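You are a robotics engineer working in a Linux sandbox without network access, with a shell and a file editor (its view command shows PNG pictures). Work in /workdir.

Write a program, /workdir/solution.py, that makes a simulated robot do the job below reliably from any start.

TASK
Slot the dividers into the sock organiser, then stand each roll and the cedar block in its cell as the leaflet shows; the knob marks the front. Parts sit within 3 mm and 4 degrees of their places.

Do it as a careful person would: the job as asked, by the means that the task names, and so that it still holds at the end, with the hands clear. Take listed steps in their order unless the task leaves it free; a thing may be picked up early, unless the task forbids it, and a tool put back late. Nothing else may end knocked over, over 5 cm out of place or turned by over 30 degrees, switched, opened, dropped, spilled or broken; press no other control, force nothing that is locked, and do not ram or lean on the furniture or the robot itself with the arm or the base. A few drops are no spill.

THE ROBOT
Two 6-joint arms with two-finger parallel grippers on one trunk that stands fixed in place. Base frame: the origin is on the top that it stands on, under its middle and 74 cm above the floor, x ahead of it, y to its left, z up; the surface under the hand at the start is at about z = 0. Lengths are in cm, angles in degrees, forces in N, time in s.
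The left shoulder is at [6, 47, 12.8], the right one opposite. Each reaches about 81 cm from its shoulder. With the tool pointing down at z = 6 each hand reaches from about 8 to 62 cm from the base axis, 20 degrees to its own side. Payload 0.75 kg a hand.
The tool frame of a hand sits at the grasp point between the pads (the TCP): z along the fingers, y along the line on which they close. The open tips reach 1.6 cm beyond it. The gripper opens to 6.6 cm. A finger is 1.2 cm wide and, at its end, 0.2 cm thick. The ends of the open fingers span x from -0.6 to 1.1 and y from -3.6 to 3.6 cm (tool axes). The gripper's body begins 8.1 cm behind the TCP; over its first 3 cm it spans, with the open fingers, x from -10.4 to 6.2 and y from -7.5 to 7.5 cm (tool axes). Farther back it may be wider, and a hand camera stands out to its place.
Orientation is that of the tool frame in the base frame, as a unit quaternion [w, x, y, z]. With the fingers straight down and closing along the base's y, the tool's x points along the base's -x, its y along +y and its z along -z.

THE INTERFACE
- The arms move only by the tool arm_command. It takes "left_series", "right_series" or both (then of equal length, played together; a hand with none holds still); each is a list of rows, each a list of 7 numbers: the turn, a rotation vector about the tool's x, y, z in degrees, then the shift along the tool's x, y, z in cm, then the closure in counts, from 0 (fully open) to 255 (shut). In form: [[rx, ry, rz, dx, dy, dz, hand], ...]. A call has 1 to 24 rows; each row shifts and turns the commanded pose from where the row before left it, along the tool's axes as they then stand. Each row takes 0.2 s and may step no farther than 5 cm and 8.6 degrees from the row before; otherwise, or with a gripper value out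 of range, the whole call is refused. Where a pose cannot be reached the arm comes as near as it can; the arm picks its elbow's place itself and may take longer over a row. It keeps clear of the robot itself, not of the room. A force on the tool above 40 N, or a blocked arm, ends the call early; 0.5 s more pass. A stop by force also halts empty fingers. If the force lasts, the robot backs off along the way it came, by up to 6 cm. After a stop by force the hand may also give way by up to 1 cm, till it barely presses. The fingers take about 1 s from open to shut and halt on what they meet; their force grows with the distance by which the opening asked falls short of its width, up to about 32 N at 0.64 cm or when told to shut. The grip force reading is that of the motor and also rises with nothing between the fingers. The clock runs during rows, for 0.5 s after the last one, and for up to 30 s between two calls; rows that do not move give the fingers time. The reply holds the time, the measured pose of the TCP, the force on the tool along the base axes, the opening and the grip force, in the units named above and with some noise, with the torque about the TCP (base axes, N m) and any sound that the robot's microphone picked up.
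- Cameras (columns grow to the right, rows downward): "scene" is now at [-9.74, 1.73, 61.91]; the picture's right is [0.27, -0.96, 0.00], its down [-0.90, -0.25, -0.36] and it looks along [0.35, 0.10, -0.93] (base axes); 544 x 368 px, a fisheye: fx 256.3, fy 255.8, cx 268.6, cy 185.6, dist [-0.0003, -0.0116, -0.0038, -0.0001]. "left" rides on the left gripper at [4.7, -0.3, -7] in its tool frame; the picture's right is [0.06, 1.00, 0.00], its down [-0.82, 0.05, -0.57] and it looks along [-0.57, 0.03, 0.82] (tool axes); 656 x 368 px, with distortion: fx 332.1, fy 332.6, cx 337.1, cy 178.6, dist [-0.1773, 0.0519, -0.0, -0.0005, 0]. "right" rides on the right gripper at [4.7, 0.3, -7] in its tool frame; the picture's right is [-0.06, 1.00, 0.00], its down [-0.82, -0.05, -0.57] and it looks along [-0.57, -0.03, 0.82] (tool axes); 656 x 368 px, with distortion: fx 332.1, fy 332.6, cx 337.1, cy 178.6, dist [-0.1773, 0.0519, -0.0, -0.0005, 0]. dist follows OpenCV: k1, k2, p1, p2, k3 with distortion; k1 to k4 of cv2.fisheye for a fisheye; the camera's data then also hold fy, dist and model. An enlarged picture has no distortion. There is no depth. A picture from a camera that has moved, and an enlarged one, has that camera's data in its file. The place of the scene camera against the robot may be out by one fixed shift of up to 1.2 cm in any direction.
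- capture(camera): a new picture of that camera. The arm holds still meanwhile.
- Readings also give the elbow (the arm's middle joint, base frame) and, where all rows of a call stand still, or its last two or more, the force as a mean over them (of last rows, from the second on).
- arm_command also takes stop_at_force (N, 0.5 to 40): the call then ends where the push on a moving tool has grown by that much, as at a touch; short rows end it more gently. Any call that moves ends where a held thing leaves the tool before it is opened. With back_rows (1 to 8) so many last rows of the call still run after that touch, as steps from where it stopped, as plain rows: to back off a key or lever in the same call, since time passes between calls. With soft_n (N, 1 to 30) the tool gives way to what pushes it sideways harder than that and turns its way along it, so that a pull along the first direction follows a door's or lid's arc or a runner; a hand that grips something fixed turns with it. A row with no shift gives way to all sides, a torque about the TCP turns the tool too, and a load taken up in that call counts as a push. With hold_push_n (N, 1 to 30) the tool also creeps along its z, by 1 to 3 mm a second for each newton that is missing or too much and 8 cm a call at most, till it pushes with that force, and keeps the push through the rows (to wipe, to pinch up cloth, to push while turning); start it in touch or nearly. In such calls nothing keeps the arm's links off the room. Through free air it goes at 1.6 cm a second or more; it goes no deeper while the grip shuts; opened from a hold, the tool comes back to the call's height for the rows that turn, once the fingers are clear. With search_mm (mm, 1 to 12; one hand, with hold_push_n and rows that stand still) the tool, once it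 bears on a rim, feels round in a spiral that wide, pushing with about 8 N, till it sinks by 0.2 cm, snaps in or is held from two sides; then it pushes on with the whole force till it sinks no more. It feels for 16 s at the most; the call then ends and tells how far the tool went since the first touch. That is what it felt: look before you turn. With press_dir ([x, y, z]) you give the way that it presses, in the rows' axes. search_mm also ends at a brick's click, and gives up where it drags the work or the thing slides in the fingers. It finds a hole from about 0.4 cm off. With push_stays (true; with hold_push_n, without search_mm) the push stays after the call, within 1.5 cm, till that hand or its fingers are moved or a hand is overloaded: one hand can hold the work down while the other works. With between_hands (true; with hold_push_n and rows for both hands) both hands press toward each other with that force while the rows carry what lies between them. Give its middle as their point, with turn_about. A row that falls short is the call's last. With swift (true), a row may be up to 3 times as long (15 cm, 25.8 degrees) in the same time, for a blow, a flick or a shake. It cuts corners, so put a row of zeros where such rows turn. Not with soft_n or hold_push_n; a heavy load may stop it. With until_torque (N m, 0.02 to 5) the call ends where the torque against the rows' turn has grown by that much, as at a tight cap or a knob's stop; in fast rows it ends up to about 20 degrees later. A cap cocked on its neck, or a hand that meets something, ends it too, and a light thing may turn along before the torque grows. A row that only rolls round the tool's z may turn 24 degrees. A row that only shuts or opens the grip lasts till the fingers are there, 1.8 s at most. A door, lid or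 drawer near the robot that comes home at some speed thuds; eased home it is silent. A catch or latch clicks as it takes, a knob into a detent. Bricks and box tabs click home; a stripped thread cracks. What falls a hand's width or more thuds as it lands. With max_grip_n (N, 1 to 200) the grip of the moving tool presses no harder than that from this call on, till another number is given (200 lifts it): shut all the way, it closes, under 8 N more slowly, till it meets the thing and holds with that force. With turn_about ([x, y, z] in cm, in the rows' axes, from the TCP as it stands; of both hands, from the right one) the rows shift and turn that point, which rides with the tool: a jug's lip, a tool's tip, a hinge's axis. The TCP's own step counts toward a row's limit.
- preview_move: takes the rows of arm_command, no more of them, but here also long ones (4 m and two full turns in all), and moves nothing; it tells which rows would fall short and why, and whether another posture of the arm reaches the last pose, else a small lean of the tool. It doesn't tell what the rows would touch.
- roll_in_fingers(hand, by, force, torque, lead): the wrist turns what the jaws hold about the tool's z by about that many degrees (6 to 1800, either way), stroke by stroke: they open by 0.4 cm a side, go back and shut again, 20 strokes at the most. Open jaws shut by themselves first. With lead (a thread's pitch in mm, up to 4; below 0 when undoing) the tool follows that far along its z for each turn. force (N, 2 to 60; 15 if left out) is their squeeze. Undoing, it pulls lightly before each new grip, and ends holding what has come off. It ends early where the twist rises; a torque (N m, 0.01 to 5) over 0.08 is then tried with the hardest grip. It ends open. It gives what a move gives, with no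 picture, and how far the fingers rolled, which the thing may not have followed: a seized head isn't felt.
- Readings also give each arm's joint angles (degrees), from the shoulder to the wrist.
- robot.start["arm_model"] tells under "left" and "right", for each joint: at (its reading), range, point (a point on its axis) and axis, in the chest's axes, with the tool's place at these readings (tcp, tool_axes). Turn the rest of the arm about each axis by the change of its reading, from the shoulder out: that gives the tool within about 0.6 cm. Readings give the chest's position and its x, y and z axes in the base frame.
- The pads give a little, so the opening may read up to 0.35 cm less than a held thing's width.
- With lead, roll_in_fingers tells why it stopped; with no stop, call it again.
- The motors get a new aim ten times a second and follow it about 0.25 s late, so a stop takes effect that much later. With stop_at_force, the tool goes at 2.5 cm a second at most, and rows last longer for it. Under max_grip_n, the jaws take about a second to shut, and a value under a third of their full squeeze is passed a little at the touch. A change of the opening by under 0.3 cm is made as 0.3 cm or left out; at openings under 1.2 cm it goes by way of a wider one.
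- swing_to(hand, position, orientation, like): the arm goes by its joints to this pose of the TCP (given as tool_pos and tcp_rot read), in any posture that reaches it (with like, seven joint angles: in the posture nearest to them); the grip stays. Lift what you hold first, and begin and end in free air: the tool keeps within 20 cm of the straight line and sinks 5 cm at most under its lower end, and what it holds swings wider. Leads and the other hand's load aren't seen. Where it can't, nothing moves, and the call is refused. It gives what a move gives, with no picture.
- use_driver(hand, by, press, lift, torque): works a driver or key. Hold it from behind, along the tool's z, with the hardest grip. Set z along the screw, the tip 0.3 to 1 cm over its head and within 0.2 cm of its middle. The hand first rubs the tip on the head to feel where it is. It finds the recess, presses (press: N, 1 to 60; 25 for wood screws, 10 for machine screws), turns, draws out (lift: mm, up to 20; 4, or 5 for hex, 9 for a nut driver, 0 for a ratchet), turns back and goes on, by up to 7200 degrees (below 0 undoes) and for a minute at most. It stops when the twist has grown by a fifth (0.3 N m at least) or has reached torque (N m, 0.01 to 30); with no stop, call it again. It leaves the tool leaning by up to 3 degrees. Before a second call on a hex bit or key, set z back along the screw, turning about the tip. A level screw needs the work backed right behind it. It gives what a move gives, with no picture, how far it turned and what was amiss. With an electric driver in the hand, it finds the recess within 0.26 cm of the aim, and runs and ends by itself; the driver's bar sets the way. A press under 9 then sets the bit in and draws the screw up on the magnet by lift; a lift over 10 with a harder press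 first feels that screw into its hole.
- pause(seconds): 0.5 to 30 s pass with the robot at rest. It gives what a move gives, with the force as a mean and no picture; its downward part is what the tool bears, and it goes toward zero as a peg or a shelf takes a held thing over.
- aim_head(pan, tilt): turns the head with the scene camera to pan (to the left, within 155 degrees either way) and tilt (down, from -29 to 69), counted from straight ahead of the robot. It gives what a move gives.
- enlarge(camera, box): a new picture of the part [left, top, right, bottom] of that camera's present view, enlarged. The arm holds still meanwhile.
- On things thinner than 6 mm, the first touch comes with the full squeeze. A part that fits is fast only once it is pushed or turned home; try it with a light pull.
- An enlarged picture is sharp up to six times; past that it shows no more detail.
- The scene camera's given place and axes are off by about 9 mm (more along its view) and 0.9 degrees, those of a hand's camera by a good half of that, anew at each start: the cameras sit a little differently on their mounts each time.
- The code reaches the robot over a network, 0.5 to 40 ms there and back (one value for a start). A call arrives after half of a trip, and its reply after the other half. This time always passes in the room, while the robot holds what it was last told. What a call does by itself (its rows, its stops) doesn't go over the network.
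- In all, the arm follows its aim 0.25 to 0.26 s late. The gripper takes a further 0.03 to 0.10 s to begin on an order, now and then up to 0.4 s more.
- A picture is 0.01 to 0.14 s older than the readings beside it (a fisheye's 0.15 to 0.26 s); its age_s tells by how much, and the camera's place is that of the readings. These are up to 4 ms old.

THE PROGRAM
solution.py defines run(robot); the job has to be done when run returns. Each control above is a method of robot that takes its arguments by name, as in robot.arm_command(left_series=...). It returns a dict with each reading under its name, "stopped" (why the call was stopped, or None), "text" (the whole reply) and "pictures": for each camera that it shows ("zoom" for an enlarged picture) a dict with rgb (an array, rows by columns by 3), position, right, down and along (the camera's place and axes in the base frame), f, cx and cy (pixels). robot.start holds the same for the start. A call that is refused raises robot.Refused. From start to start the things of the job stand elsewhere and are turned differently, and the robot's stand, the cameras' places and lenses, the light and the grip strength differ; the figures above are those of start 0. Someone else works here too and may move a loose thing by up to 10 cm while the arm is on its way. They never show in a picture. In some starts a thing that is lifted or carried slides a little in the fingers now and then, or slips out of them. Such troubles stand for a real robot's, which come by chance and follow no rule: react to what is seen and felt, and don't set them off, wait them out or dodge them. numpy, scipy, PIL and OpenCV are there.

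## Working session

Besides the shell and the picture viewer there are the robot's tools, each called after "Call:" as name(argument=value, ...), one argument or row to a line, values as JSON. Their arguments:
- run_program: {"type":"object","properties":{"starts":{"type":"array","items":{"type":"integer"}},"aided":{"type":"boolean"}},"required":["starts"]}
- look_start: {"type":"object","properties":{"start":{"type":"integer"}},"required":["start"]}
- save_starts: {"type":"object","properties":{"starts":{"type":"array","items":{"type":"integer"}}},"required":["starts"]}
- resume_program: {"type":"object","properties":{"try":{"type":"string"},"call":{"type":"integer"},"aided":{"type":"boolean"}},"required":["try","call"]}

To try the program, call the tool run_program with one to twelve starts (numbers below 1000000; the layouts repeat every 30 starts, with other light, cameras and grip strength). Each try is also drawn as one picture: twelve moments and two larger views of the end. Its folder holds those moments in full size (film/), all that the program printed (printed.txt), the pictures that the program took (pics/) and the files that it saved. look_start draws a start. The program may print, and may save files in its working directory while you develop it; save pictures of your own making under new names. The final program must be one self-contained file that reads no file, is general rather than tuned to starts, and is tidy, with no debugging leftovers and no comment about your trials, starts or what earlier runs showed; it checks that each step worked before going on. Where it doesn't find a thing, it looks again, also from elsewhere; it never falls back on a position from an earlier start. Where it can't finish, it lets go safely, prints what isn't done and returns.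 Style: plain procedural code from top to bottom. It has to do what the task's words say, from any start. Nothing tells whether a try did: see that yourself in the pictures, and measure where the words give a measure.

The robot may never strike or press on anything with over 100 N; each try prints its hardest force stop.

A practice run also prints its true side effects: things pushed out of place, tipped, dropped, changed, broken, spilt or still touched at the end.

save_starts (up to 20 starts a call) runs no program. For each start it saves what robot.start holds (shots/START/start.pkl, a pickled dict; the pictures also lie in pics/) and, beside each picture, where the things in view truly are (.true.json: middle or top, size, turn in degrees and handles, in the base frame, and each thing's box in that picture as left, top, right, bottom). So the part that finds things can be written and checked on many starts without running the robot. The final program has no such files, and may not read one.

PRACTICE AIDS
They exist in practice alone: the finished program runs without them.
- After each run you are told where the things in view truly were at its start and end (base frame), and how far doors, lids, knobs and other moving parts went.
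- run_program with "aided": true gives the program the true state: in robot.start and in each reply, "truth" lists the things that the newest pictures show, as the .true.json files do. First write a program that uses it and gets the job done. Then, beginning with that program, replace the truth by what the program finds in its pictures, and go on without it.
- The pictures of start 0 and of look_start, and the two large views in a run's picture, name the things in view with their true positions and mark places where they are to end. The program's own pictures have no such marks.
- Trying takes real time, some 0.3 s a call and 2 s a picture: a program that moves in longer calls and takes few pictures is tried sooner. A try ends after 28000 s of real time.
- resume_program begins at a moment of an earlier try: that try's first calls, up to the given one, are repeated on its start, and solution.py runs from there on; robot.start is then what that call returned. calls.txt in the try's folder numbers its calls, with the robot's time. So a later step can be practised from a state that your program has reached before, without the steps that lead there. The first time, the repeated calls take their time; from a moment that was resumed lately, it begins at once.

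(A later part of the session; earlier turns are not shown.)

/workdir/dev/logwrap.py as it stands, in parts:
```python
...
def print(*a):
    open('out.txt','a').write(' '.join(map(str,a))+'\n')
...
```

```bash
cd /workdir && cat src/00_head.py src/10_geometry.py src/20_arm.py
```

```text
"""Slots the dividers into the sock organiser and stands the rolls in their cells.

Lengths are in cm, angles in degrees, poses are 4 x 4 matrices.
"""
import cv2
import numpy as np
from scipy.ndimage import binary_fill_holes, binary_opening
from scipy.optimize import linear_sum_assignment
from scipy.signal import fftconvolve
from scipy.spatial import ConvexHull
from scipy.spatial.transform import Rotation

HANDS = ('left', 'right')
OTHER = dict(zip(HANDS, HANDS[::-1]))
JOINTS = [0, 1, 3, 4, 5, 6]
ARM_LENGTH, ELBOW_ROOM, MAST_ROOM, SHOULDER_ROOM = 59.8, 2.0, 11.5, 9.0
FRICTION = np.array([0.14, 0.85, 0.45, 0.3, 0.25, 0.25])
SAG = np.array([0, 0, -0.4, 0, 0.1, 0])
STEERING = np.array([0.6, 0.6, 0.6, 2, 2, 2])
ARM_ERRORS = np.array([0.9, 0.5, 0.5, 2.5, 1.5, 2.5, *[0.12] * 3, *[0.4] * 3, *[0.6] * 3, *[0.06] * 3, *[0.15] * 3])
OPENING = 6.6
TIP = np.array([0.28, 0, 1.7])
FINGER = np.array([[0.78, 0, 1.7], [-0.22, 0, 1.7], [-2.3, 0.58, -4], [0.78, 0.17, 1.7], [1.51, 1.8, -2],
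                   [-1, 3, -4], [2.1, 0.3, -4]])
KNUCKLE = np.array([[x, y, z] for x, z in ((1.7, -2.8), (2.2, -4), (1.5, -8), (-2.5, -8), (-1, -3)) for y in (0.9, 3.2)])
CAMERA_BODY = np.array([[x, y, z] for x, z in ((2.6, -8.5), (6.8, -5.5), (8.5, -8), (4.3, -11)) for y in (-3, 3)])
HAND_CORNERS = np.array([TIP, *CAMERA_BODY, *([x, y, -8.1] for x in (-10.4, 6.2) for y in (-7.5, 7.5))])

INSIDE = (10.0, 14.0)
WALL, FLOOR, RIM, RIM_SHIFT = 1.0, 0.78, 5.8, 0.05
PANEL = (1.37, 15.25, 8.72)
LONG_SLOTS = (-10 / 3, 10 / 3)
SHORT_SLOTS = (-7.0, 0.0, 7.0)
BOARD, BOARD_HEIGHT = 0.4, 5.0
CLEAR = 10.2
SEEN = 0.35
RELAY_COST = 6
UNREACHABLE, MISJUDGED = 'no hand can reach it', 'it lay otherwise than it had seemed'

# How far a roll may measure from its place when it is set down, and at a later check.
SET_WITHIN, KEPT_WITHIN = 0.15, 0.21

# How far a roll settles toward the back as it is let go.
SETTLING = 0.05

# Heights of a divider's middle at which it meets the rims, and at which a short one rests astride the long ones.
ON_RIMS, ASTRIDE = 8.28, 5.78
GATES = {'long': (ON_RIMS,), 'short': (ON_RIMS, ASTRIDE)}

# Radius, height and rounding of the rims.
SOCK, TIE, CEDAR = (2.53, 7.2, 0.95), (2.5, 7.6, 0.85), (2.32, 7.0, 0.35)
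SPIRAL_PITCH, SPIRAL_RADIUS, SPIRAL_DEPTH = 0.56, 1.85, 0.15

BRIGHT, DARK = (0.4, 0.4, 0.3), (-0.4, -0.4, -0.3)
CREAM, LILAC, WOOD = (1.2, 0.6, -0.9), (0.4, 0, 0.7), (1.0, 0, -0.9)

# Colours are logarithms of lightness, red to green and blue to green, against the organiser's grey floor.
# Drawn colours are against the leaflet's paper.
# A tint weighs red, green and blue so that the thing stands out from what lies round it.
ROLLS = {
    'white': {'size': SOCK, 'colour': (0.1, 0.02, -0.09), 'drawn': (-0.4, 0, -0.05), 'tint': (0.9, 0.4, -0.3)},
    'black': {'size': SOCK, 'colour': (-1.0, 0, -0.02), 'drawn': (-0.76, 0, 0), 'tint': DARK},
    'yellow': {'size': SOCK, 'colour': (-0.35, 0.21, -0.81), 'drawn': (-0.86, 0.2, -0.75), 'tint': (0.4, 0.6, -1)},
    'green': {'size': SOCK, 'colour': (-0.5, -0.38, -0.42), 'drawn': (-1.14, -0.43, -0.37), 'tint': (-0.5, 1.3, -0.9)},
    'cedar': {'size': CEDAR, 'colour': (-0.55, 0.37, -0.25), 'drawn': (-1.13, 0.41, -0.2), 'tint': (1, -0.7, -0.3)},
    'purple': {'size': TIE, 'colour': (-0.6, 0.29, 0.5), 'drawn': (-1.14, 0.23, 0.51), 'tint': (0.4, -1.4, 1)},
    'red': {'size': TIE, 'colour': (-0.65, 0.78, -0.03), 'drawn': (-1.2, 0.75, 0.05), 'tint': (1, -1, 0)},
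}
CONTENTS = ('white', 'white', 'black', 'black', 'yellow', 'green', 'cedar', 'purple', 'red')
EMPTY_CELL = (-0.73, -0.02, 0.04)
WOOD_COLOUR = (-0.7, 0.33, -0.6)
PATCHES = (((33, 33), (23, 18)), ((33, 0), (23, 16)), ((33, -33), (23, 18)))
HEAD_POSES = ((0, 58), (0, 50), (25, 58), (-25, 58))
PARKED = {'left': (32, 40, 24), 'right': (34, -38, 24)}


# ---------------------------------------------------------------- frames

def turn(vector):
    """Rotation matrix of a rotation vector in degrees."""
    return cv2.Rodrigues(np.radians(np.asarray(vector, float)))[0]


def turn_vector(rotation):
    return Rotation.from_matrix(rotation).as_rotvec(degrees=True)


def frame(place=(0, 0, 0), rotation=np.eye(3)):
    pose = np.eye(4)
    pose[:3, :3] = rotation
    pose[:3, 3] = place
    return pose


def level(x, y, z, yaw=0.0):
    return frame((x, y, z), turn((0, 0, yaw)))


def inverse(pose):
    return np.linalg.inv(pose)


def apply(pose, points):
    return np.asarray(points, float) @ pose[:3, :3].T + pose[:3, 3]


def nudge(pose, step):
    """Shift a pose and turn it about its own origin, both in base axes."""
    return frame(pose[:3, 3] + step[:3], turn(turn_vector(turn(step[3:]) @ pose[:3, :3])))


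def raised(pose, height):
    return frame(pose[:3, 3] + (0, 0, height), pose[:3, :3])


def offset(pose, other):
    """The nudge that takes other to pose."""
    return np.r_[pose[:3, 3] - other[:3, 3], turn_vector(pose[:3, :3] @ other[:3, :3].T)]


def apart(pose, other):
    return np.linalg.norm(pose[:2, 3] - other[:2, 3])


def yaw_of(pose):
    return np.degrees(np.arctan2(pose[1, 0], pose[0, 0]))


def lean_of(pose):
    return np.degrees(np.arccos(np.clip(pose[2, 2], -1, 1)))


def on_side(x, y, z, yaw):
    return frame((x, y, z), turn((0, 0, yaw)) @ turn((0, 90, 0)))


def is_fallen(pose):
    return abs(pose[2, 2]) < 0.7


def tool_turn(yaw, tilt=0.0):
    """Fingers down, camera looking toward yaw; a tilt swings the fingers that way."""
    return turn((0, 0, yaw)) @ np.diag([-1.0, 1.0, -1.0]) @ turn((0, -tilt, 0))


# ---------------------------------------------------------------- the arms

def make_arm(start, hand):
    """An arm's kinematics, and a model of how its true pose differs from its readings.

    The error holds joint offsets, a tool offset, a shift of the base and a remainder that changes with posture.
    """
    model, chest = start['arm_model'][hand], np.array(start['chest position'])
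    w, x, y, z = start[hand + '_tcp_rot']
    tool = frame(start[hand + '_tool_pos'], Rotation.from_quat([x, y, z, w]).as_matrix())
    arm = {'name': hand, 'at': np.array(model['at'])[JOINTS], 'range': np.array(model['range'])[JOINTS],
           'points': np.array(model['point'])[JOINTS] + chest, 'axes': unit(np.array(model['axis'])[JOINTS]),
           'tool': frame(model['tcp'] + chest, turn(turn_vector(np.array(model['tool_axes']).T))),
           'error': np.zeros(len(ARM_ERRORS)), 'doubt': np.diag(ARM_ERRORS ** 2),
           'closure': 0, 'held': None, 'mount': inverse(tool) @ camera_pose(start['pictures'][hand])}
    arm['camera'] = {'carrier': arm}
    return arm


def forward(arm, angles):
    """Tool pose, its change per degree of each joint, and the joints' places."""
    rotation, shift = np.eye(3), np.zeros(3)
    axes, points = np.zeros((6, 3)), np.zeros((6, 3))
    for j in range(6):
        axes[j] = rotation @ arm['axes'][j]
        points[j] = rotation @ arm['points'][j] + shift
        rotation = rotation @ turn(arm['axes'][j] * (angles[j] - arm['at'][j]))
        shift = points[j] - rotation @ arm['points'][j]
    pose = frame(shift, rotation) @ arm['tool']
    return pose, np.vstack([np.radians(np.cross(axes, pose[:3, 3] - points).T), axes.T]), points


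def true_pose(arm, angles):
    """Where the tool truly is at these readings, and how that changes with the error model."""
    joints, tool, base, rest = np.split(arm['error'], (6, 12, 15))
    pose, rates, _ = forward(arm, angles + joints)
    pose = nudge(pose @ nudge(np.eye(4), tool), rest + np.r_[base, 0, 0, 0])
    return pose, np.hstack([rates, np.kron(np.eye(2), pose[:3, :3]), np.eye(6, 3), np.eye(6)])


def solve_joints(arm, pose):
    """Joint readings that truly give a tool pose, elbow up, or None if it is out of reach."""
    joints, tool, base, rest = np.split(arm['error'], (6, 12, 15))
    pose = nudge(pose, -rest - np.r_[base, 0, 0, 0]) @ inverse(nudge(np.eye(4), tool))
    wrist = apply(pose, apply(inverse(arm['tool']), arm['points'][4])) - arm['points'][1]
    if np.linalg.norm(wrist) > ARM_LENGTH:
        return None
    angles = np.array([np.degrees(np.arctan2(wrist[1], wrist[0])) * arm['axes'][0, 2], 10, 80, 0, 80, 0.0])
    angles[5] = yaw_of(inverse(forward(arm, angles)[0]) @ pose) * np.sign(arm['axes'][5] @ arm['tool'][:3, 2])
    for _ in range(30):
        now, rates, _ = forward(arm, angles)
        miss = offset(pose, now)
        if np.abs(miss).max() < 1e-3:
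            angles -= joints
            return angles if ((angles > arm['range'][:, 0] + 3) & (angles < arm['range'][:, 1] - 3)).all() else None
        step = np.linalg.solve(rates.T @ rates + 1e-5 * np.eye(6), rates.T @ miss)
        angles += step * min(1, 25 / np.abs(step).max())
        angles[[2, 4]] = np.maximum(angles[[2, 4]], (arm['range'][2, 0] + 14, 5))
    return None


def set_angles(arm, angles):
    """Move the arm's model, with its camera and what it holds, to these readings."""
    kept = np.r_[np.ones(15), np.full(6, 0.97 * np.exp(-np.linalg.norm(angles - arm.get('angles', angles)) / 20))]
    arm['error'] = arm['error'] * kept
    arm['doubt'] = arm['doubt'] * np.outer(kept, kept) + np.diag((1 - kept ** 2) * ARM_ERRORS ** 2)
    arm['angles'], arm['pose'] = angles, true_pose(arm, angles)[0]
    arm['camera']['pose'] = arm['pose'] @ arm['mount']
    if arm['held']:
        arm['held']['pose'] = arm['pose'] @ arm['held']['grip']


def take_readings(state, reply):
    """Update both arms from a reply; the position reading refines the coarser joint angles."""
    for hand in HANDS:
        arm = state[hand]
        angles = np.array(reply[hand + '_joint angles'], float)[JOINTS]
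        pose, rates, joints = forward(arm, angles)
        miss = np.array(reply[hand + '_tool_pos']) - pose[:3, 3]
        set_angles(arm, angles + rates[:3].T @ np.linalg.solve(rates[:3] @ rates[:3].T + 0.003 * np.eye(3), miss))
        arm['width'], arm['force'] = reply[hand + '_gripper_width'], np.array(reply[hand + '_ft_force'])
        arm['shape'] = arm_shape(arm['width'], apply(inverse(pose), joints))
        arm.setdefault('aim', arm['angles'])


def drive(state, arm, aims, pace=3.0):
    """Send the arm's aim through joint postures, the TCP on straight lines; tells why it stopped, if it did."""
    rows, last = [], forward(arm, arm['aim'])[0]
    for aim in aims:
        begin, end = last[:3, 3], forward(arm, aim)[0][:3, 3]
        count = int(max(np.linalg.norm(end - begin) / pace, np.linalg.norm(aim - arm['aim']) / min(5, 2.5 * pace))) + 1
        for share in np.arange(1, count + 1) / count:
            rotation = forward(arm, arm['aim'] + share * (aim - arm['aim']))[0][:3, :3]
            pose = frame(begin + share * (end - begin), rotation)
            step, last = inverse(last) @ pose, pose
            rows.append([*turn_vector(step[:3, :3]).tolist(), *step[:3, 3].tolist(), arm['closure']])
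        arm['aim'] = aim
    for first in range(0, len(rows), 24):
        reply = state['robot'].arm_command(**{arm['name'] + '_series': rows[first:first + 24]})
        take_readings(state, reply)
        if reply['stopped'] or 'out of reach' in reply['text']:
            arm['aim'] = arm['angles']
            return reply['stopped'] or 'out of reach'
    return None


def set_opening(state, arm, width):
    arm['closure'] = int(np.clip(round(255 * (1 - width / OPENING)), 0, 255))
    drive(state, arm, [arm['aim']])


def move(state, arm, poses, pace=3.0):
    """Go through tool poses, leading each joint by its friction; where they end shows how the aim has drifted."""
    aims, before = [], arm['angles']
    for pose in poses:
        angles = solve_joints(arm, pose)
        if angles is None:
            return 'out of reach'
        sense, before = np.clip(2 * (angles - before), -1, 1), angles
        aims.append(angles + SAG + FRICTION * sense)
    stopped = drive(state, arm, aims + aims[-1:], pace)
    if not stopped:
        arm['aim'] = arm['aim'] + 0.4 * sense ** 2 * np.clip(arm['angles'] - before, -1, 1)
    return stopped


def lower(state, arm, pose, step, tolerance=0.3):
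    """Go down to a pose in steps that steer over it; ends early where the tool bears on something."""
    lag, waits = 0.0, 0
    while waits < 7 and lag < (0.5 if arm['force'][2] > 8.5 else 1.8):
        miss, height = offset(pose, arm['pose']), arm['pose'][2, 3]
        down = miss[2] > -0.12
        astray = np.hypot(*miss[:2]) > (tolerance if down else 0.3) or np.linalg.norm(miss[3:]) > 2
        if down and not astray:
            return
        drop = 0 if down or astray else min(step, 0.05 - miss[2])
        change = np.clip(0.7 * miss, -STEERING, STEERING)
        change[2] = -drop
        aim = arm['aim'] + np.linalg.solve(true_pose(arm, arm['angles'])[1][:, :6], change)
        if drive(state, arm, [aim, aim]):
            return
        lag, waits = max(0, lag + drop - height + arm['pose'][2, 3]), waits + (drop == 0)


def can_hold(arm, angles):
    """Whether there is such a posture, and it stays clear of the head's mast and of a wall beside the robot."""
    if angles is None:
        return False
    pose, _, joints = forward(arm, angles)
    mast = min(np.hypot(*point[:2]) for point in (joints[4], apply(pose, (-2, 0, -10))))
    return mast > MAST_ROOM and np.abs(joints[2:5, 1]).max() - abs(joints[1, 1]) < ELBOW_ROOM


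def in_reach(arm, pose):
    """A pose, shifted toward the shoulder or away from it as far as it takes for the arm to hold it."""
    inward = unit((arm['points'][1] - pose[:3, 3]) * (1, 1, 0))
    ways = (frame(pose[:3, 3] + inward * length, pose[:3, :3]) for length in sorted(np.arange(-20, 20, 0.25), key=abs))
    return next((way for way in ways if can_hold(arm, solve_joints(arm, way))), pose)


def way_between(arm, begin, end, points=HAND_CORNERS):
    """Poses from one to another, over everything and along the straight line where the arm can hold them."""
    first, last = solve_joints(arm, begin), solve_joints(arm, end)
    if first is None or last is None:
        return [begin, end]
    shares = np.linspace(0, 1, 2 + int(max(apart(begin, end) / 5, np.abs(last - first)[3:5].max() / 20)))
    poses = [frame(begin[:3, 3] + share * (end - begin)[:3, 3], true_pose(arm, first + share * (last - first))[0][:3, :3])
             for share in shares]
    return [in_reach(arm, lifted(pose, points)) for pose in poses]


def lift(state, arm, height):
    """Go straight up; the joints' friction is turned round first, so that the tool doesn't swerve."""
    return move(state, arm, [in_reach(arm, raised(arm['pose'], share)) for share in (0.4, height / 2, height)], 1.5)


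def lifted(pose, points, height=CLEAR):
    """A tool pose, raised till some points that ride with it clear all that stands on the table."""
    return raised(pose, max(0, height - apply(pose, points)[:, 2].min()))


def travel(state, arm, pose):
    """Up, over everything, and down to a pose."""
    held = arm['held']
    points = np.vstack([HAND_CORNERS, apply(held['grip'], held['shape']['corners'])]) if held else HAND_CORNERS
    begin, end = (in_reach(arm, lifted(end, points)) for end in (arm['pose'], pose))
    return move(state, arm, way_between(arm, begin, end, points) + [pose])


def park(state, arm):
    pose = frame(PARKED[arm['name']], tool_turn(0))
    if np.linalg.norm(offset(pose, arm['pose'])[:3]) > 3:
        low, high = (in_reach(arm, lifted(arm['pose'], HAND_CORNERS, height)) for height in (CLEAR, CLEAR + 5))
        move(state, arm, [low] + way_between(arm, high, pose))
```

```bash
cd /workdir && cat src/60_plan.py src/70_act.py src/90_run.py
```

```text
# ---------------------------------------------------------------- planning

def hand_points(width):
    """Points on the fingers, the gripper's body and its camera."""
    share = np.linspace(0, 0.5, 4)[:, None, None, None]
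    parts = [(share * part[:, None] + (1 - share) * part).reshape(-1, 3) for part in (FINGER, KNUCKLE)]
    finger = np.vstack(parts) + (0, width / 2, 0)
    body = np.mgrid[-10.4:6.2:9j, -7.5:7.5:7j, -8.1:-8.1:1j].reshape(3, -1).T
    return np.vstack([finger, finger * (1, -1, 1), body, CAMERA_BODY])


def clearance(state, points, apart_from):
    """How far each point keeps from the table, the things on it, the shoulders and what stands behind the organiser."""
    behind = apply(inverse(state['backdrop']), points)
    gaps = np.minimum(points[:, 2], 0.3 * behind[:, 2] - behind[:, 0])
    for shoulder in (state[hand]['points'][1] for hand in HANDS):
        gaps = np.minimum(gaps, np.linalg.norm(np.maximum(points - shoulder, (-np.inf, -np.inf, 0)), axis=1) - SHOULDER_ROOM)
    for thing in state['things']:
        if 'pose' in thing and thing is not apart_from:
            corners = corners_of([thing])
            near = ((points > corners.min(axis=0) - 2) & (points < corners.max(axis=0) + 2)).all(axis=1)
            if near.any():
                gaps[near] = np.minimum(gaps[near], -depth_in(points[near], thing))
    return gaps


def grips_of(thing, fallen):
    """Tool poses in a thing's frame, each with its cost, the cheapest first; a fallen roll is taken aslant, to be stood up."""
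    end = thing['shape']['height'] / 2 - 1.75
    if fallen:
        tilts = (-90, -75, -55, -50, -45, 45, 50, 55, 60, 65, 75, 90)
        grips = [(((abs(tilt) - 60) / 12) ** 2, (0.6 * np.sign(tilt), 0, end - 0.4), tilt) for tilt in tilts]
    elif thing['kind'] in ROLLS:
        grips = [((tilt / 12) ** 2, (0, 0, end), tilt) for tilt in range(-45, 46, 5)]
    else:
        alongs = (-10, -3.5, 3.5, 10) if thing['kind'] == 'long' else (-6, -0.8, 0, 0.8, 6)
        grips = [((tilt / 9) ** 2 + (along / 4) ** 2, (along, 0, 0.3), tilt) for along in alongs for tilt in range(-25, 26, 5)]
    return [(cost, frame(spot, tool_turn(0, tilt)) @ frame(-TIP)) for cost, spot, tilt in sorted(grips)]


def is_easy(angles):
    """Whether the elbow isn't folded up, the forearm isn't rolled over, and the wrist is bent enough to steer well."""
    return angles[2] < 155 and abs(angles[3]) < 90 and angles[4] > 25


def postures(state, arm, thing, pose, grip, width):
    """The ways to have a grip on a thing at a pose: cost, the pose with the thing turned alike, and the wrist's roll."""
    load, points, found = apply(inverse(grip), thing['shape']['corners']), hand_points(width), []
    ends = [pose, pose @ frame(rotation=turn((180, 0, 0)))] if is_fallen(pose) else [pose]
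    for turned in (end @ level(0, 0, 0, yaw) for end in ends for yaw in range(0, 360, 15 if thing['kind'] in ROLLS else 180)):
        tool = turned @ grip
        high = solve_joints(arm, lifted(tool, load, CLEAR + 1)) if tool[2, 2] < -0.4 and abs(tool[2, 1]) < 0.3 else None
        low = solve_joints(arm, tool) if can_hold(arm, high) else None
        gap = clearance(state, apply(tool, points), thing).min() if can_hold(arm, low) and is_easy(low) else 0
        if gap > 0.1:
            found.append(((low[5] / 70) ** 2 + (25 / high[2]) ** 4 + 0.4 / min(gap, 1.5), turned, low[5]))
    return found


def plan_transfer(state, thing, start, goal):
    """The cheapest way for one arm to take a thing from one pose to another."""
    best, shape = {'cost': np.inf}, thing['shape']
    for cost, grip in grips_of(thing, is_fallen(start)):
        for arm in (state[hand] for hand in HANDS if cost + 1 < best['cost']):
            ends = postures(state, arm, thing, goal, grip, shape['release'])
            for first, begin, roll in postures(state, arm, thing, start, grip, shape['approach']) if ends else []:
                for second, end, later in ends:
                    total = cost + first + second + ((later - roll) / 120) ** 2
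                    if total < best['cost'] and (thing['kind'] in ROLLS or abs(later - roll) < 150):
                        best = {'cost': total, 'arm': arm, 'grip': grip, 'start': begin, 'goal': end}
    return best


def stopovers(state, thing):
    """Free places where one arm can leave a thing for the other, or where there is room to stand a fallen roll up."""
    fallen = is_fallen(thing['pose'])
    if thing['kind'] in ROLLS:
        places = [level(-INSIDE[0] - 9, y, thing['shape']['height'] / 2) for y in ((-22, -15, 15, 22) if fallen else (-6, 0, 6))]
    else:
        places = [level(0, y, ASTRIDE) for y in (-3.5, -1.5, 1.5, 3.5) if thing['kind'] == 'short']
    taken = [other['pose'] for other in state['things']
             if 'pose' in other and other['kind'] in (*ROLLS, thing['kind']) and not (fallen and other is thing)]
    places = [state['organiser']['pose'] @ place for place in places]
    return [place for place in places if all(apart(place, pose) > 6.5 for pose in taken)]


def slots_of(kind):
    height = FLOOR + BOARD_HEIGHT / 2
    return {'long': [level(x, 0, height, 90) for x in LONG_SLOTS[::-1]],
            'short': [level(0, y, height) for y in SHORT_SLOTS]}.get(kind, [])


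def plan_step(state, thing):
    """The next transfer that brings a thing to its place, directly or by way of a stopover."""
    goal = state['organiser']['pose'] @ thing['place']
    best = plan_transfer(state, thing, thing['pose'], goal)
    for place in stopovers(state, thing) if best['cost'] > RELAY_COST + 3 else []:
        second = plan_transfer(state, thing, place, goal)
        first = plan_transfer(state, thing, thing['pose'], place) if second['cost'] < best['cost'] else second
        if first['cost'] + second['cost'] + RELAY_COST < best['cost']:
            best = {**first, 'cost': first['cost'] + second['cost'] + RELAY_COST}
    return best if 'arm' in best else None


def plan_rescue(state, thing):
    """The transfer that stands a fallen roll up at a stopover or, if it lies too awkwardly for that, lays it down there."""
    standing = stopovers(state, thing)
    for goals in (standing, [on_side(*place[:2, 3], thing['shape']['radius'], 90) for place in standing]):
        plans = [plan_transfer(state, thing, thing['pose'], goal) for goal in goals]
        if any('arm' in plan for plan in plans):
            return min(plans, key=lambda plan: plan['cost'])
    return None


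# ---------------------------------------------------------------- picking and placing

def find_mount(arm, views):
    """Learn how the hand's camera sits from the outlines of the fingers; tells whether both of them showed."""
    camera, trials = arm['camera'], []
    given = arm['pose'] @ inverse(forward(arm, arm['angles'])[0]) @ camera_pose(views[-1])
    for doubt in (0.45, 0.7, 1):
        camera['pose'] = given
        fit(views, [arm], [], [(camera, spread_of((doubt, doubt, 2 * doubt), 0.3, given[:3, :3]))], 3000)
        trials.append((arm['support'], inverse(arm['pose']) @ camera['pose']))
    support, arm['mount'] = max(trials, key=lambda trial: trial[0])
    return support > 0.55


def calibrate(state, arm):
    """Learn where the hand's camera is, and the arm's errors from the organiser; tells whether that worked."""
    organiser, side, views = state['organiser'], np.sign(arm['points'][0, 1]), []
    for x, y, yaw in ((-5, 9, -40), (2, 12, -100)):
        travel(state, arm, organiser['pose'] @ frame((x, y * side, 20), tool_turn(yaw * side, 5)))
        take_readings(state, state['robot'].pause(seconds=0.5))
        views.append({**take_picture(state, arm['name']), 'angles': arm['angles']})
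    shown = find_mount(arm, views)
    for view in views if shown else []:
        set_angles(arm, view['angles'])
        shown = observe(state, [view], [organiser], [], 1000)
    if shown:
        learn_grey(state, views[-1])
    park(state, arm)
    return shown


def grip_spread(arm, doubt, swing):
    """The freedom of a held thing: it slides along the pads and swings about the fingertips, least of all a hanging roll."""
    thing = arm['held']
    looseness = 1.5 if is_fallen(thing['origin']) else 0.25 if thing['kind'] in ROLLS else 1
    angles = np.array([1.5 * doubt, swing, 0.5 * doubt]) * looseness
    spread = spread_of(np.array([0.3, 0.08, 0.3]) * doubt, angles, arm['pose'][:3, :3])
    lever = thing['pose'][:3, 3] - apply(arm['pose'], TIP)
    spread[:3, 3:] = np.radians(np.cross(spread[3:, 3:].T, lever)).T
    return spread


def follow_slide(arm, view):
    """The held thing may have slid down in the fingers: put it at the depth at which the hand's camera shows it best."""
    thing, trials = arm['held'], []
    for slide in (0, 0.4, 0.8, 1.2, 1.6):
        trial = {**thing, 'pose': raised(thing['pose'], -slide)}
        centre_on_spiral([view], trial, [arm])
        fit([view], [trial], [arm], [(trial, grip_spread(arm, 0.5, 3))], 20)
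        trials.append((max(trial['support'], SEEN) - 0.05 * bool(slide), slide))
    thing['pose'] = raised(thing['pose'], -max(trials)[1])


def look(state, arm, thing, spread):
    """Measure a thing and what stands round it with the hand's camera and a second one; tells whether they were there."""
    around = [other for other in state['things'] if other is not thing and 'pose' in other
              and apart(other['pose'], thing['pose']) < (24 if other is state['organiser'] else 13)]
    free = [(thing, spread)] + [(other, standing_spread(0.15, 0.3)) for other in around if not other.get('carrier')]
    second = state.get('watcher') or 'scene'
    shown = corners_of([thing] + around) if second == 'scene' else apply(thing['pose'], thing['shape']['corners'] * 1.4)
    views = [take_picture(state, arm['name']), take_picture(state, second, shown)]
    if arm['held']:
        follow_slide(arm, views[0])
    elif is_fallen(thing['pose']):
        follow_slope(views, thing, scenery_of(state))
    return observe(state, views, [thing] + around, free)


def holds(arm, thing):
    return abs(arm['width'] + 0.13 - thing['shape']['width']) < 0.1 + 0.1 * thing['shape']['width']


def check_grip(state, arm, doubt, swing):
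    """Measure how the held thing lies in the fingers; tells whether it is still there."""
    thing = arm['held']
    return holds(arm, thing) and any(look(state, arm, thing, grip_spread(arm, doubt * wider, swing * wider)) for wider in (1, 3))


def let_go(state, arm, width):
    """Open the fingers and draw them up."""
    set_opening(state, arm, width)
    if arm['held']:
        arm['held']['carrier'], arm['held'] = None, None
    lift(state, arm, 4)


def is_astride(state, thing, pose):
    """Whether a thing, at that pose, is a short divider half way down on the long ones."""
    return thing['kind'] == 'short' and is_inside(state, pose) and ASTRIDE - 1.2 < pose[2, 3] < ON_RIMS - 0.4


def pick(state, arm, thing, grip):
    """Take a thing up; tells what went wrong, if anything did."""
    set_opening(state, arm, thing['shape']['approach'])
    if travel(state, arm, raised(thing['pose'] @ grip, 3.6)):
        return 'the hand could not get to it'
    thing.update(carrier=None, placed=False)
    thing.pop('spiral', None)
    planned = thing['pose']
    if not look(state, arm, thing, resting_spread(thing, 0.5, 1)):
        state['mirages'].append(thing['pose'])
        forget(thing)
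        return 'it was not where it had been'
    if np.linalg.norm(offset(thing['pose'], planned)[3:]) > 12:
        return MISJUDGED
    lower(state, arm, thing['pose'] @ grip, 0.9, 0.15)
    set_opening(state, arm, 0)
    if not holds(arm, thing):
        let_go(state, arm, thing['shape']['approach'])
        return 'the fingers missed it'
    held = inverse(arm['pose']) @ thing['pose']
    held[1, 3] -= apply(held @ grip, TIP)[1]
    thing.update(carrier=arm, grip=held, origin=thing['pose'])
    arm['held'] = thing
    lift(state, arm, 1.3 if is_astride(state, thing, thing['origin']) else 4)
    return None if holds(arm, thing) else 'it slipped out of the fingers'


def tool_for(state, thing, place, height):
    """The tool pose that has the held thing at some height over a place in the organiser's frame."""
    return raised(state['organiser']['pose'] @ place, height) @ inverse(thing['grip'])


def miss_of(state, thing, place):
    return offset(inverse(state['organiser']['pose']) @ thing['pose'], place)


def post_watcher(state, arm, place):
    """A short divider shows edge-on to its own hand and to the scene camera, so the other hand looks from the side."""
    other = state[OTHER[arm['name']]]
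    side = np.sign(other['points'][0, 1])
    pose = state['organiser']['pose'] @ frame((0, place[1, 3] + 21 * side, 21), tool_turn(-90 * side, 45))
    set_opening(state, other, OPENING)
    state['watcher'] = None if travel(state, other, pose) else other['name']


def straighten(state, arm, thing, gate, grip):
    """Rest a divider that has swung in the fingers on the rims beside a gate, which turns it level again."""
    level_grip = inverse(frame(apply(inverse(thing['grip']), TIP), grip[:3, :3]) @ frame(-TIP))
    dip = (inverse(level_grip) @ thing['grip'])[2, 0]
    shift = -np.sign(dip) * 0.7 if thing['kind'] == 'long' else np.sign(gate[0, 0]) * 0.9
    thing['grip'], rest = level_grip, gate @ level(shift, 0, 0)
    move(state, arm, [in_reach(arm, tool_for(state, thing, rest, height + 14 * abs(dip))) for height in (1.5, 0.6)], 1.5)
    lower(state, arm, tool_for(state, thing, rest, 0), 0.6)
    lift(state, arm, 2)
    check_grip(state, arm, 1, 3)


def enter(state, arm, thing, place, grip, height):
    """Lower a held divider past a height at which it meets slots, trying anew while it catches on them."""
    gate = raised(place, height - place[2, 3])
    for _ in range(12):
        for depth, least in ((0.9, 0.38), (1.8, 1.0)):
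            lower(state, arm, tool_for(state, thing, gate, -depth), 0.35)
            if not check_grip(state, arm, 0.4, 3):
                return False
            if corners_of([thing])[:, 2].max() > height + BOARD_HEIGHT / 2 - least:
                break
        else:
            return True
        lift(state, arm, 2.2 - miss_of(state, thing, gate)[2])
        if height == ON_RIMS and np.linalg.norm(offset(inverse(thing['grip']), grip)[3:]) > 6:
            straighten(state, arm, thing, gate, grip)
        move(state, arm, [in_reach(arm, tool_for(state, thing, gate, above)) for above in (2.3, 1.5)], 1.5)
        if not check_grip(state, arm, 0.4, 1.5):
            return False
    return False


def bring(state, arm, thing, place):
    """Carry the held thing over a place, which may have moved with the organiser; tells whether it is seen there."""
    above = frame((0.8 * (thing['kind'] == 'short'), 0, FLOOR + thing['shape']['height'] / 2 - place[2, 3])) @ place
    for _ in range(2):
        if travel(state, arm, tool_for(state, thing, above, 7)) or not holds(arm, thing):
            return False
        if thing['kind'] == 'short':
            post_watcher(state, arm, place)
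        if check_grip(state, arm, 1, 3):
            return True
        park(state, state[OTHER[arm['name']]])
        find_organiser(state)
    return False


def slide(state, arm, thing, place):
    """Shift a short divider along the long ones to a place; drawing it off them could drag them out of their slots.

    It leans on the way, so that it bridges the notches that it passes.
    """
    post_watcher(state, arm, place)
    end, way = raised(place, ASTRIDE + 1.5 - place[2, 3]), miss_of(state, thing, place)[1]
    leaning = [nudge(end, np.array([0, share * way, 0, 15 * np.sign(way), 0, 0])) for share in (1, 0.5, 0)]
    poses = [tool_for(state, thing, pose, 0) for pose in leaning + [end]]
    return not move(state, arm, poses, 0.8) and check_grip(state, arm, 1, 3)


def put(state, arm, thing, place, grip):
    """Set the held thing down at a place in the organiser's frame; tells what went wrong, if anything did."""
    if not (slide if is_astride(state, thing, thing['origin']) else bring)(state, arm, thing, place):
        return 'it did not get over its place'
    if thing['kind'] in ROLLS:
        aim = frame((-SETTLING, 0, 0)) @ place
        lower(state, arm, tool_for(state, thing, aim, 1.2), 1.0)
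        if not check_grip(state, arm, 0.5, 2):
            return 'it was lost from sight on the way down'
        lower(state, arm, tool_for(state, thing, aim, 0.1), 0.4, 0.11)
    else:
        heights = [height for height in GATES[thing['kind']] if place[2, 3] < height - 0.5 < thing['pose'][2, 3]]
        if not all(enter(state, arm, thing, place, grip, height) for height in heights):
            return 'it did not go into its slots'
        lower(state, arm, tool_for(state, thing, place, -0.1), 0.6)
    let_go(state, arm, thing['shape']['release'])
    thing['pose'] = state['organiser']['pose'] @ place
    if not look(state, arm, thing, spread_of((0.2, 0.2, 0.05 if thing['kind'] in ROLLS else 0.3), 0.5)):
        return 'it was not where it had been put'
    return None


def put_back(state, arm, thing):
    """Leave a thing where it was taken from, or astride where it is, if it is still in the fingers."""
    kept, rest = holds(arm, thing), thing['origin']
    if kept and is_astride(state, thing, thing['pose']):
        rest = raised(thing['pose'], ASTRIDE - thing['pose'][2, 3])
    elif kept:
        travel(state, arm, raised(rest, 3) @ inverse(thing['grip']))
    if kept:
        lower(state, arm, rest @ inverse(thing['grip']), 0.4, 0.15)
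    let_go(state, arm, thing['shape']['release'])
    thing['pose'] = rest
    if not kept:
        forget(thing)


# ---------------------------------------------------------------- the job

def is_placed(state, thing, tolerance):
    """Whether a thing is in its place; a divider's slots fix it sideways better than the cameras can tell."""
    miss = miss_of(state, thing, thing['place'])
    if thing['kind'] in ROLLS:
        return np.linalg.norm(miss[:3]) < tolerance and lean_of(thing['pose']) < 3
    return np.hypot(*miss[:2]) < 0.8 and miss[2] < 0.2 and lean_of(thing['pose']) < 1.5


def transfer(state, thing):
    """Bring a thing one step nearer to its place; tells what went wrong, if anything did."""
    step = (plan_rescue if is_fallen(thing['pose']) else plan_step)(state, thing)
    if step is None:
        return UNREACHABLE
    arm, place = step['arm'], inverse(state['organiser']['pose']) @ step['goal']
    park(state, state[OTHER[arm['name']]])
    thing['pose'] = step['start']
    trouble = pick(state, arm, thing, step['grip']) or put(state, arm, thing, place, step['grip'])
    state['watcher'] = None
    if arm['held']:
        put_back(state, arm, thing)
    if not trouble and is_placed(state, thing, SET_WITHIN):
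        thing.update(placed=True, carrier=state['organiser'])
        if thing['kind'] not in ROLLS:
            thing['pose'] = state['organiser']['pose'] @ place
    return trouble


def find_cells(state):
    """Read the leaflet behind the organiser with the scene camera or, failing that, with a hand's."""
    cells = None
    for y in (-14, 14):
        cells = cells or read_leaflet(table_view(state, apply(state['backdrop'], (7, y, 0))[:2], (8, 24)))
    for hand, places in (('right', (-27, -19, -9)), ('left', (27, 19, 9))):
        for y in places:
            if not cells:
                travel(state, state[hand], in_reach(state[hand], state['backdrop'] @ frame((-14, y, 22), tool_turn(0, 18))))
                cells = read_leaflet(take_picture(state, hand))
        park(state, state[hand])
    return cells


def finish(state, thing):
    """Work on a thing till it is in its place; tells what stands in the way, if it can't be done."""
    for _ in range(8):
        if 'pose' not in thing:
            find_things(state, [hand_view(state, patch) for patch in PATCHES])
        if 'pose' not in thing:
            return 'it was not found'
        sliding = is_astride(state, thing, thing['pose'])
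        trouble = transfer(state, thing)
        if trouble == UNREACHABLE:
            return trouble
        if (trouble or sliding) and trouble != MISJUDGED and not survey(state):
            return 'the organiser was lost from sight'
        if thing.get('placed'):
            return None
    return trouble or 'it did not come to rest in its place'


def unplaced(things):
    return [thing for thing in things if not thing.get('placed')]


def get_ready(state):
    """Find the things and calibrate both hands; tells what went wrong, if anything did."""
    for pan, tilt in HEAD_POSES:
        take_readings(state, state['robot'].aim_head(pan=pan, tilt=tilt))
        if survey(state) and all(calibrate(state, state[hand]) for hand in HANDS[::-1]):
            return None
    return 'the cameras could not make out the organiser'


def fill(state, dividers, rolls):
    """Slot the dividers in, then stand the rolls; after each round, check all of them with the hands clear."""
    for _ in range(6):
        state['mirages'] = []
        if 'place' not in rolls[0]:
            for roll, cell in zip(rolls, find_cells(state) or []):
                roll['place'] = level(*cell, FLOOR + roll['shape']['height'] / 2)
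        for thing in unplaced(dividers) or unplaced(rolls):
            thing['trouble'] = finish(state, thing) if 'place' in thing else 'the leaflet could not be read'
            if not thing.get('placed') and thing['kind'] not in ROLLS:
                break
        if not survey(state):
            return 'the organiser was lost from sight'
        for thing in dividers + rolls:
            thing['placed'] = 'pose' in thing and 'place' in thing and is_placed(state, thing, KEPT_WITHIN)
        if not unplaced(dividers + rolls):
            break
    return None


def run(robot):
    organiser = {'kind': 'organiser', 'shape': organiser_shape()}
    dividers = [{'kind': 'long', 'shape': divider_shape(27.8, SHORT_SLOTS, 1), 'place': place} for place in slots_of('long')]
    dividers += [{'kind': 'short', 'shape': divider_shape(19.8, LONG_SLOTS, -1), 'place': place} for place in slots_of('short')]
    rolls = [{'kind': kind, 'shape': roll_shape(kind)} for kind in CONTENTS]
    state = {'robot': robot, 'eye': {'correction': np.eye(4)}, 'organiser': organiser, 'things': [organiser, *dividers, *rolls],
             'mirages': [], **{hand: make_arm(robot.start, hand) for hand in HANDS}}

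    try:
        trouble = get_ready(state) or fill(state, dividers, rolls)
    except robot.Refused as refusal:
        trouble = f'the robot refused a call ({refusal})'
        take_readings(state, robot.pause(seconds=0.5))
        for arm in (state[hand] for hand in HANDS):
            arm['aim'] = arm['angles']
            if arm['held']:
                put_back(state, arm, arm['held'])
            park(state, arm)

    if trouble:
        print(f'Stopped early: {trouble}.')
    for thing in unplaced(dividers + rolls):
        name = 'block' if thing['kind'] == 'cedar' else 'roll' if thing['kind'] in ROLLS else 'divider'
        print(f"Not done: a {thing['kind']} {name}; {thing.get('trouble') or 'it is not in its place'}.")
    if not trouble and not unplaced(dividers + rolls):
        print('Done: all dividers and rolls are in their places.')
```

```bash
cd /workdir && cat dev/logwrap.py dev/sum2.py; python3 - <<'E'
import re,difflib
a=[l.split() for l in open('runs/043_start134/calls.txt')]
b=[l.split() for l in open('runs/044_start134/calls.txt')]
A=[x[3] for x in a];B=[x[3] for x in b]
print(len(A),len(B))
sm=difflib.SequenceMatcher(None,A,B,autojunk=False)
for op in sm.get_opcodes():
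    if op[0]!='equal': print(op, A[op[1]:op[2]], B[op[3]:op[4]], a[min(op[1],len(a)-1)][1])
E
```

```text
import pickle, time
np.set_printoptions(precision=2,suppress=True,linewidth=200)
class Log:
    def __init__(s,robot): s.robot=robot; s.log=[('start',{},robot.start)]; s.start=robot.start; s.Refused=robot.Refused
    def __getattr__(s,n):
        def f(**k):
            r=getattr(s.robot,n)(**k); s.log.append((n,k,{**r,'pictures':{c:{a:b for a,b in p.items() if a!='rgb'} for c,p in r.get('pictures',{}).items()}}))
            if r.get('stopped'): print('STOP',len(s.log)-1,r['stopped'])
            if 'sound' in r.get('text','') or 'thud' in r.get('text',''): print('SOUND',len(s.log)-1,[l for l in r['text'].split('\n') if 'sound' in l or 'thud' in l])
            return r
        return f
    def save(s): pickle.dump(s.log,open('log.pkl','wb'))
_p=print
def print(*a):
    open('out.txt','a').write(' '.join(map(str,a))+'\n')
_run=run
def run(robot):
    robot=Log(robot); t0=time.process_time(); t1=time.time()
    try: _run(robot)
    finally: robot.save(); print('cpu',round(time.process_time()-t0),'wall',round(time.time()-t1))
def describe(p):
    g=p['grip']; return f"{p['arm']['name'][0]} c{p['cost']:.1f} al{apply(g,TIP)[0]:.1f} ti{np.degrees(np.arctan2(g[0,2],-g[2,2])):.0f} yaw{yaw_of(p['start']):.0f}>{yaw_of(p['goal']):.0f} {p['start'][:2,3].round()}>{p['goal'][:2,3].round()}"
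exec(open('dev/lib.py').read())
import re
def finals(log):
    seen={}
    T=next(r['truth'] for n,k,r in log[::-1] if n=='enlarge' and r.get('truth') and any(t['name']=='sock organiser' for t in r['truth']) and len(r['truth'])>13)
    o=[t for t in T if t['name']=='sock organiser'][0]; O=level(*o['centre'][:2],0,o['yaw']+90)@level(1.175,0,0)
    longs=[apply(inverse(O),t['centre']) for t in T if t['name']=='short divider']
    out=[]
    for t in T:
        if 'roll' in t['name'] or 'cedar' in t['name']:
            p=apply(inverse(O),t['centre']); out.append(min(np.hypot(p[0]-x,p[1]-y) for x in(-20/3,0,20/3) for y in(-10.5,-3.5,3.5,10.5)))
    return np.sort(out)[::-1]
for d in sorted(glob.glob('runs/'+sys.argv[1]+'_start*')):
    L=open(d+'/out.txt').read().split('\n')
    try: f=finals(pickle.load(open(d+'/log.pkl','rb')))[:4]
    except StopIteration: f=''
    print('##',d[5:],[l[:60] for l in L if l.startswith(('Done','Not','cpu'))][:3],f,'transfers',sum(l.startswith('=====') for l in L))
    last=None; shown=0
    def show(s):
        global shown; shown+=1
        if shown<=int(sys.argv[2] if len(sys.argv)>2 else 8): print('  ',s[:150])
    for l in L:
        if l.startswith('====='): last=l
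        if l.startswith(('STOP','SOUND','LOOKFAIL','STRAIGHT','HAND_V')): show(l[:110])
        if l.startswith('RESULT'):
            n=int(l.split()[1])-int(last.split()[1]); kind=last.split()[2]
            if ' None ' not in l[:20] or n>(85 if kind in('long','short') else 45) or 'False' in l and abs(float(re.findall(r'est \[ *([-\d\.]+)',l)[0]))<12 and kind in ROLLS: show(' '.join(last.split()[1:4]+last.split()[5:7])+f' -> {n} '+l.split(None,2)[2][:110])
        if l.startswith('SURVEY') and "[]" not in l: show(l)
635 625
('insert', 47, 47, 47, 50) [] ['arm_command', 'arm_command', 'arm_command'] 92.4
('insert', 52, 52, 55, 104) [] ['capture', 'enlarge', 'arm_command', 'arm_command', 'arm_command', 'arm_command', 'arm_command', 'arm_command', 'arm_command', 'arm_command', 'capture', 'enlarge', 'arm_command', 'arm_command', 'arm_command', 'capture', 'enlarge', 'arm_command', 'arm_command', 'arm_command', 'arm_command', 'arm_command', 'arm_command', 'arm_command', 'arm_command', 'capture', 'enlarge', 'arm_command', 'arm_command', 'arm_command', 'arm_command', 'arm_command', 'arm_command', 'arm_command', 'arm_command', 'capture', 'enlarge', 'arm_command', 'arm_command', 'capture', 'enlarge', 'arm_command', 'arm_command', 'arm_command', 'arm_command', 'arm_command', 'arm_command', 'capture', 'enlarge'] 96.6
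('insert', 81, 81, 133, 136) [] ['arm_command', 'arm_command', 'arm_command'] 130.3
('delete', 91, 92, 146, 146) ['arm_command'] [] 139.2
('delete', 94, 100, 148, 148) ['arm_command', 'capture', 'enlarge', 'arm_command', 'arm_command', 'arm_command'] [] 140.4
('delete', 118, 124, 166, 166) ['arm_command', 'arm_command', 'arm_command', 'arm_command', 'arm_command', 'arm_command'] [] 169.2
('delete', 131, 157, 173, 173) ['arm_command', 'arm_command', 'arm_command', 'arm_command', 'arm_command', 'arm_command', 'capture', 'enlarge', 'arm_command', 'arm_command', 'arm_command', 'arm_command', 'capture', 'enlarge', 'arm_command', 'arm_command', 'arm_command', 'capture', 'enlarge', 'arm_command', 'arm_command', 'arm_command', 'arm_command', 'arm_command', 'capture', 'enlarge'] [] 191.7
('insert', 231, 231, 247, 248) [] ['arm_command'] 324.6
('delete', 234, 243, 251, 251) ['arm_command', 'arm_command', 'arm_command', 'arm_command', 'arm_command', 'arm_command', 'arm_command', 'capture', 'enlarge'] [] 326.8
('delete', 254, 259, 262, 262) ['arm_command', 'arm_command', 'capture', 'enlarge', 'arm_command'] [] 341.3
('delete', 283, 284, 286, 286) ['arm_command'] [] 388.1
('delete', 292, 294, 294, 294) ['capture', 'enlarge'] [] 394.3
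('insert', 297, 297, 297, 301) [] ['arm_command', 'arm_command', 'capture', 'enlarge'] 398.4
('insert', 311, 311, 315, 316) [] ['arm_command'] 407.9
('delete', 313, 314, 318, 318) ['arm_command'] [] 409.2
('delete', 349, 350, 353, 353) ['arm_command'] [] 458.8
('insert', 352, 352, 355, 357) [] ['arm_command', 'arm_command'] 460.5
('insert', 376, 376, 381, 382) [] ['arm_command'] 492.5
('insert', 447, 447, 453, 455) [] ['arm_command', 'arm_command'] 586.8
('delete', 449, 450, 457, 457) ['arm_command'] [] 588.5
('delete', 472, 474, 479, 479) ['arm_command', 'arm_command'] [] 620.5
('delete', 476, 495, 481, 481) ['enlarge', 'enlarge', 'enlarge', 'enlarge', 'arm_command', 'arm_command', 'capture', 'enlarge', 'arm_command', 'arm_command', 'arm_command', 'arm_command', 'arm_command', 'arm_command', 'arm_command', 'arm_command', 'capture', 'enlarge', 'arm_command'] [] 624.6
('insert', 540, 540, 526, 528) [] ['arm_command', 'arm_command'] 709.0
('delete', 563, 564, 551, 551) ['arm_command'] [] 739.5
('insert', 566, 566, 553, 554) [] ['arm_command'] 741.1
('insert', 576, 576, 564, 565) [] ['arm_command'] 752.3
('insert', 619, 619, 608, 609) [] ['arm_command'] 799.8
```

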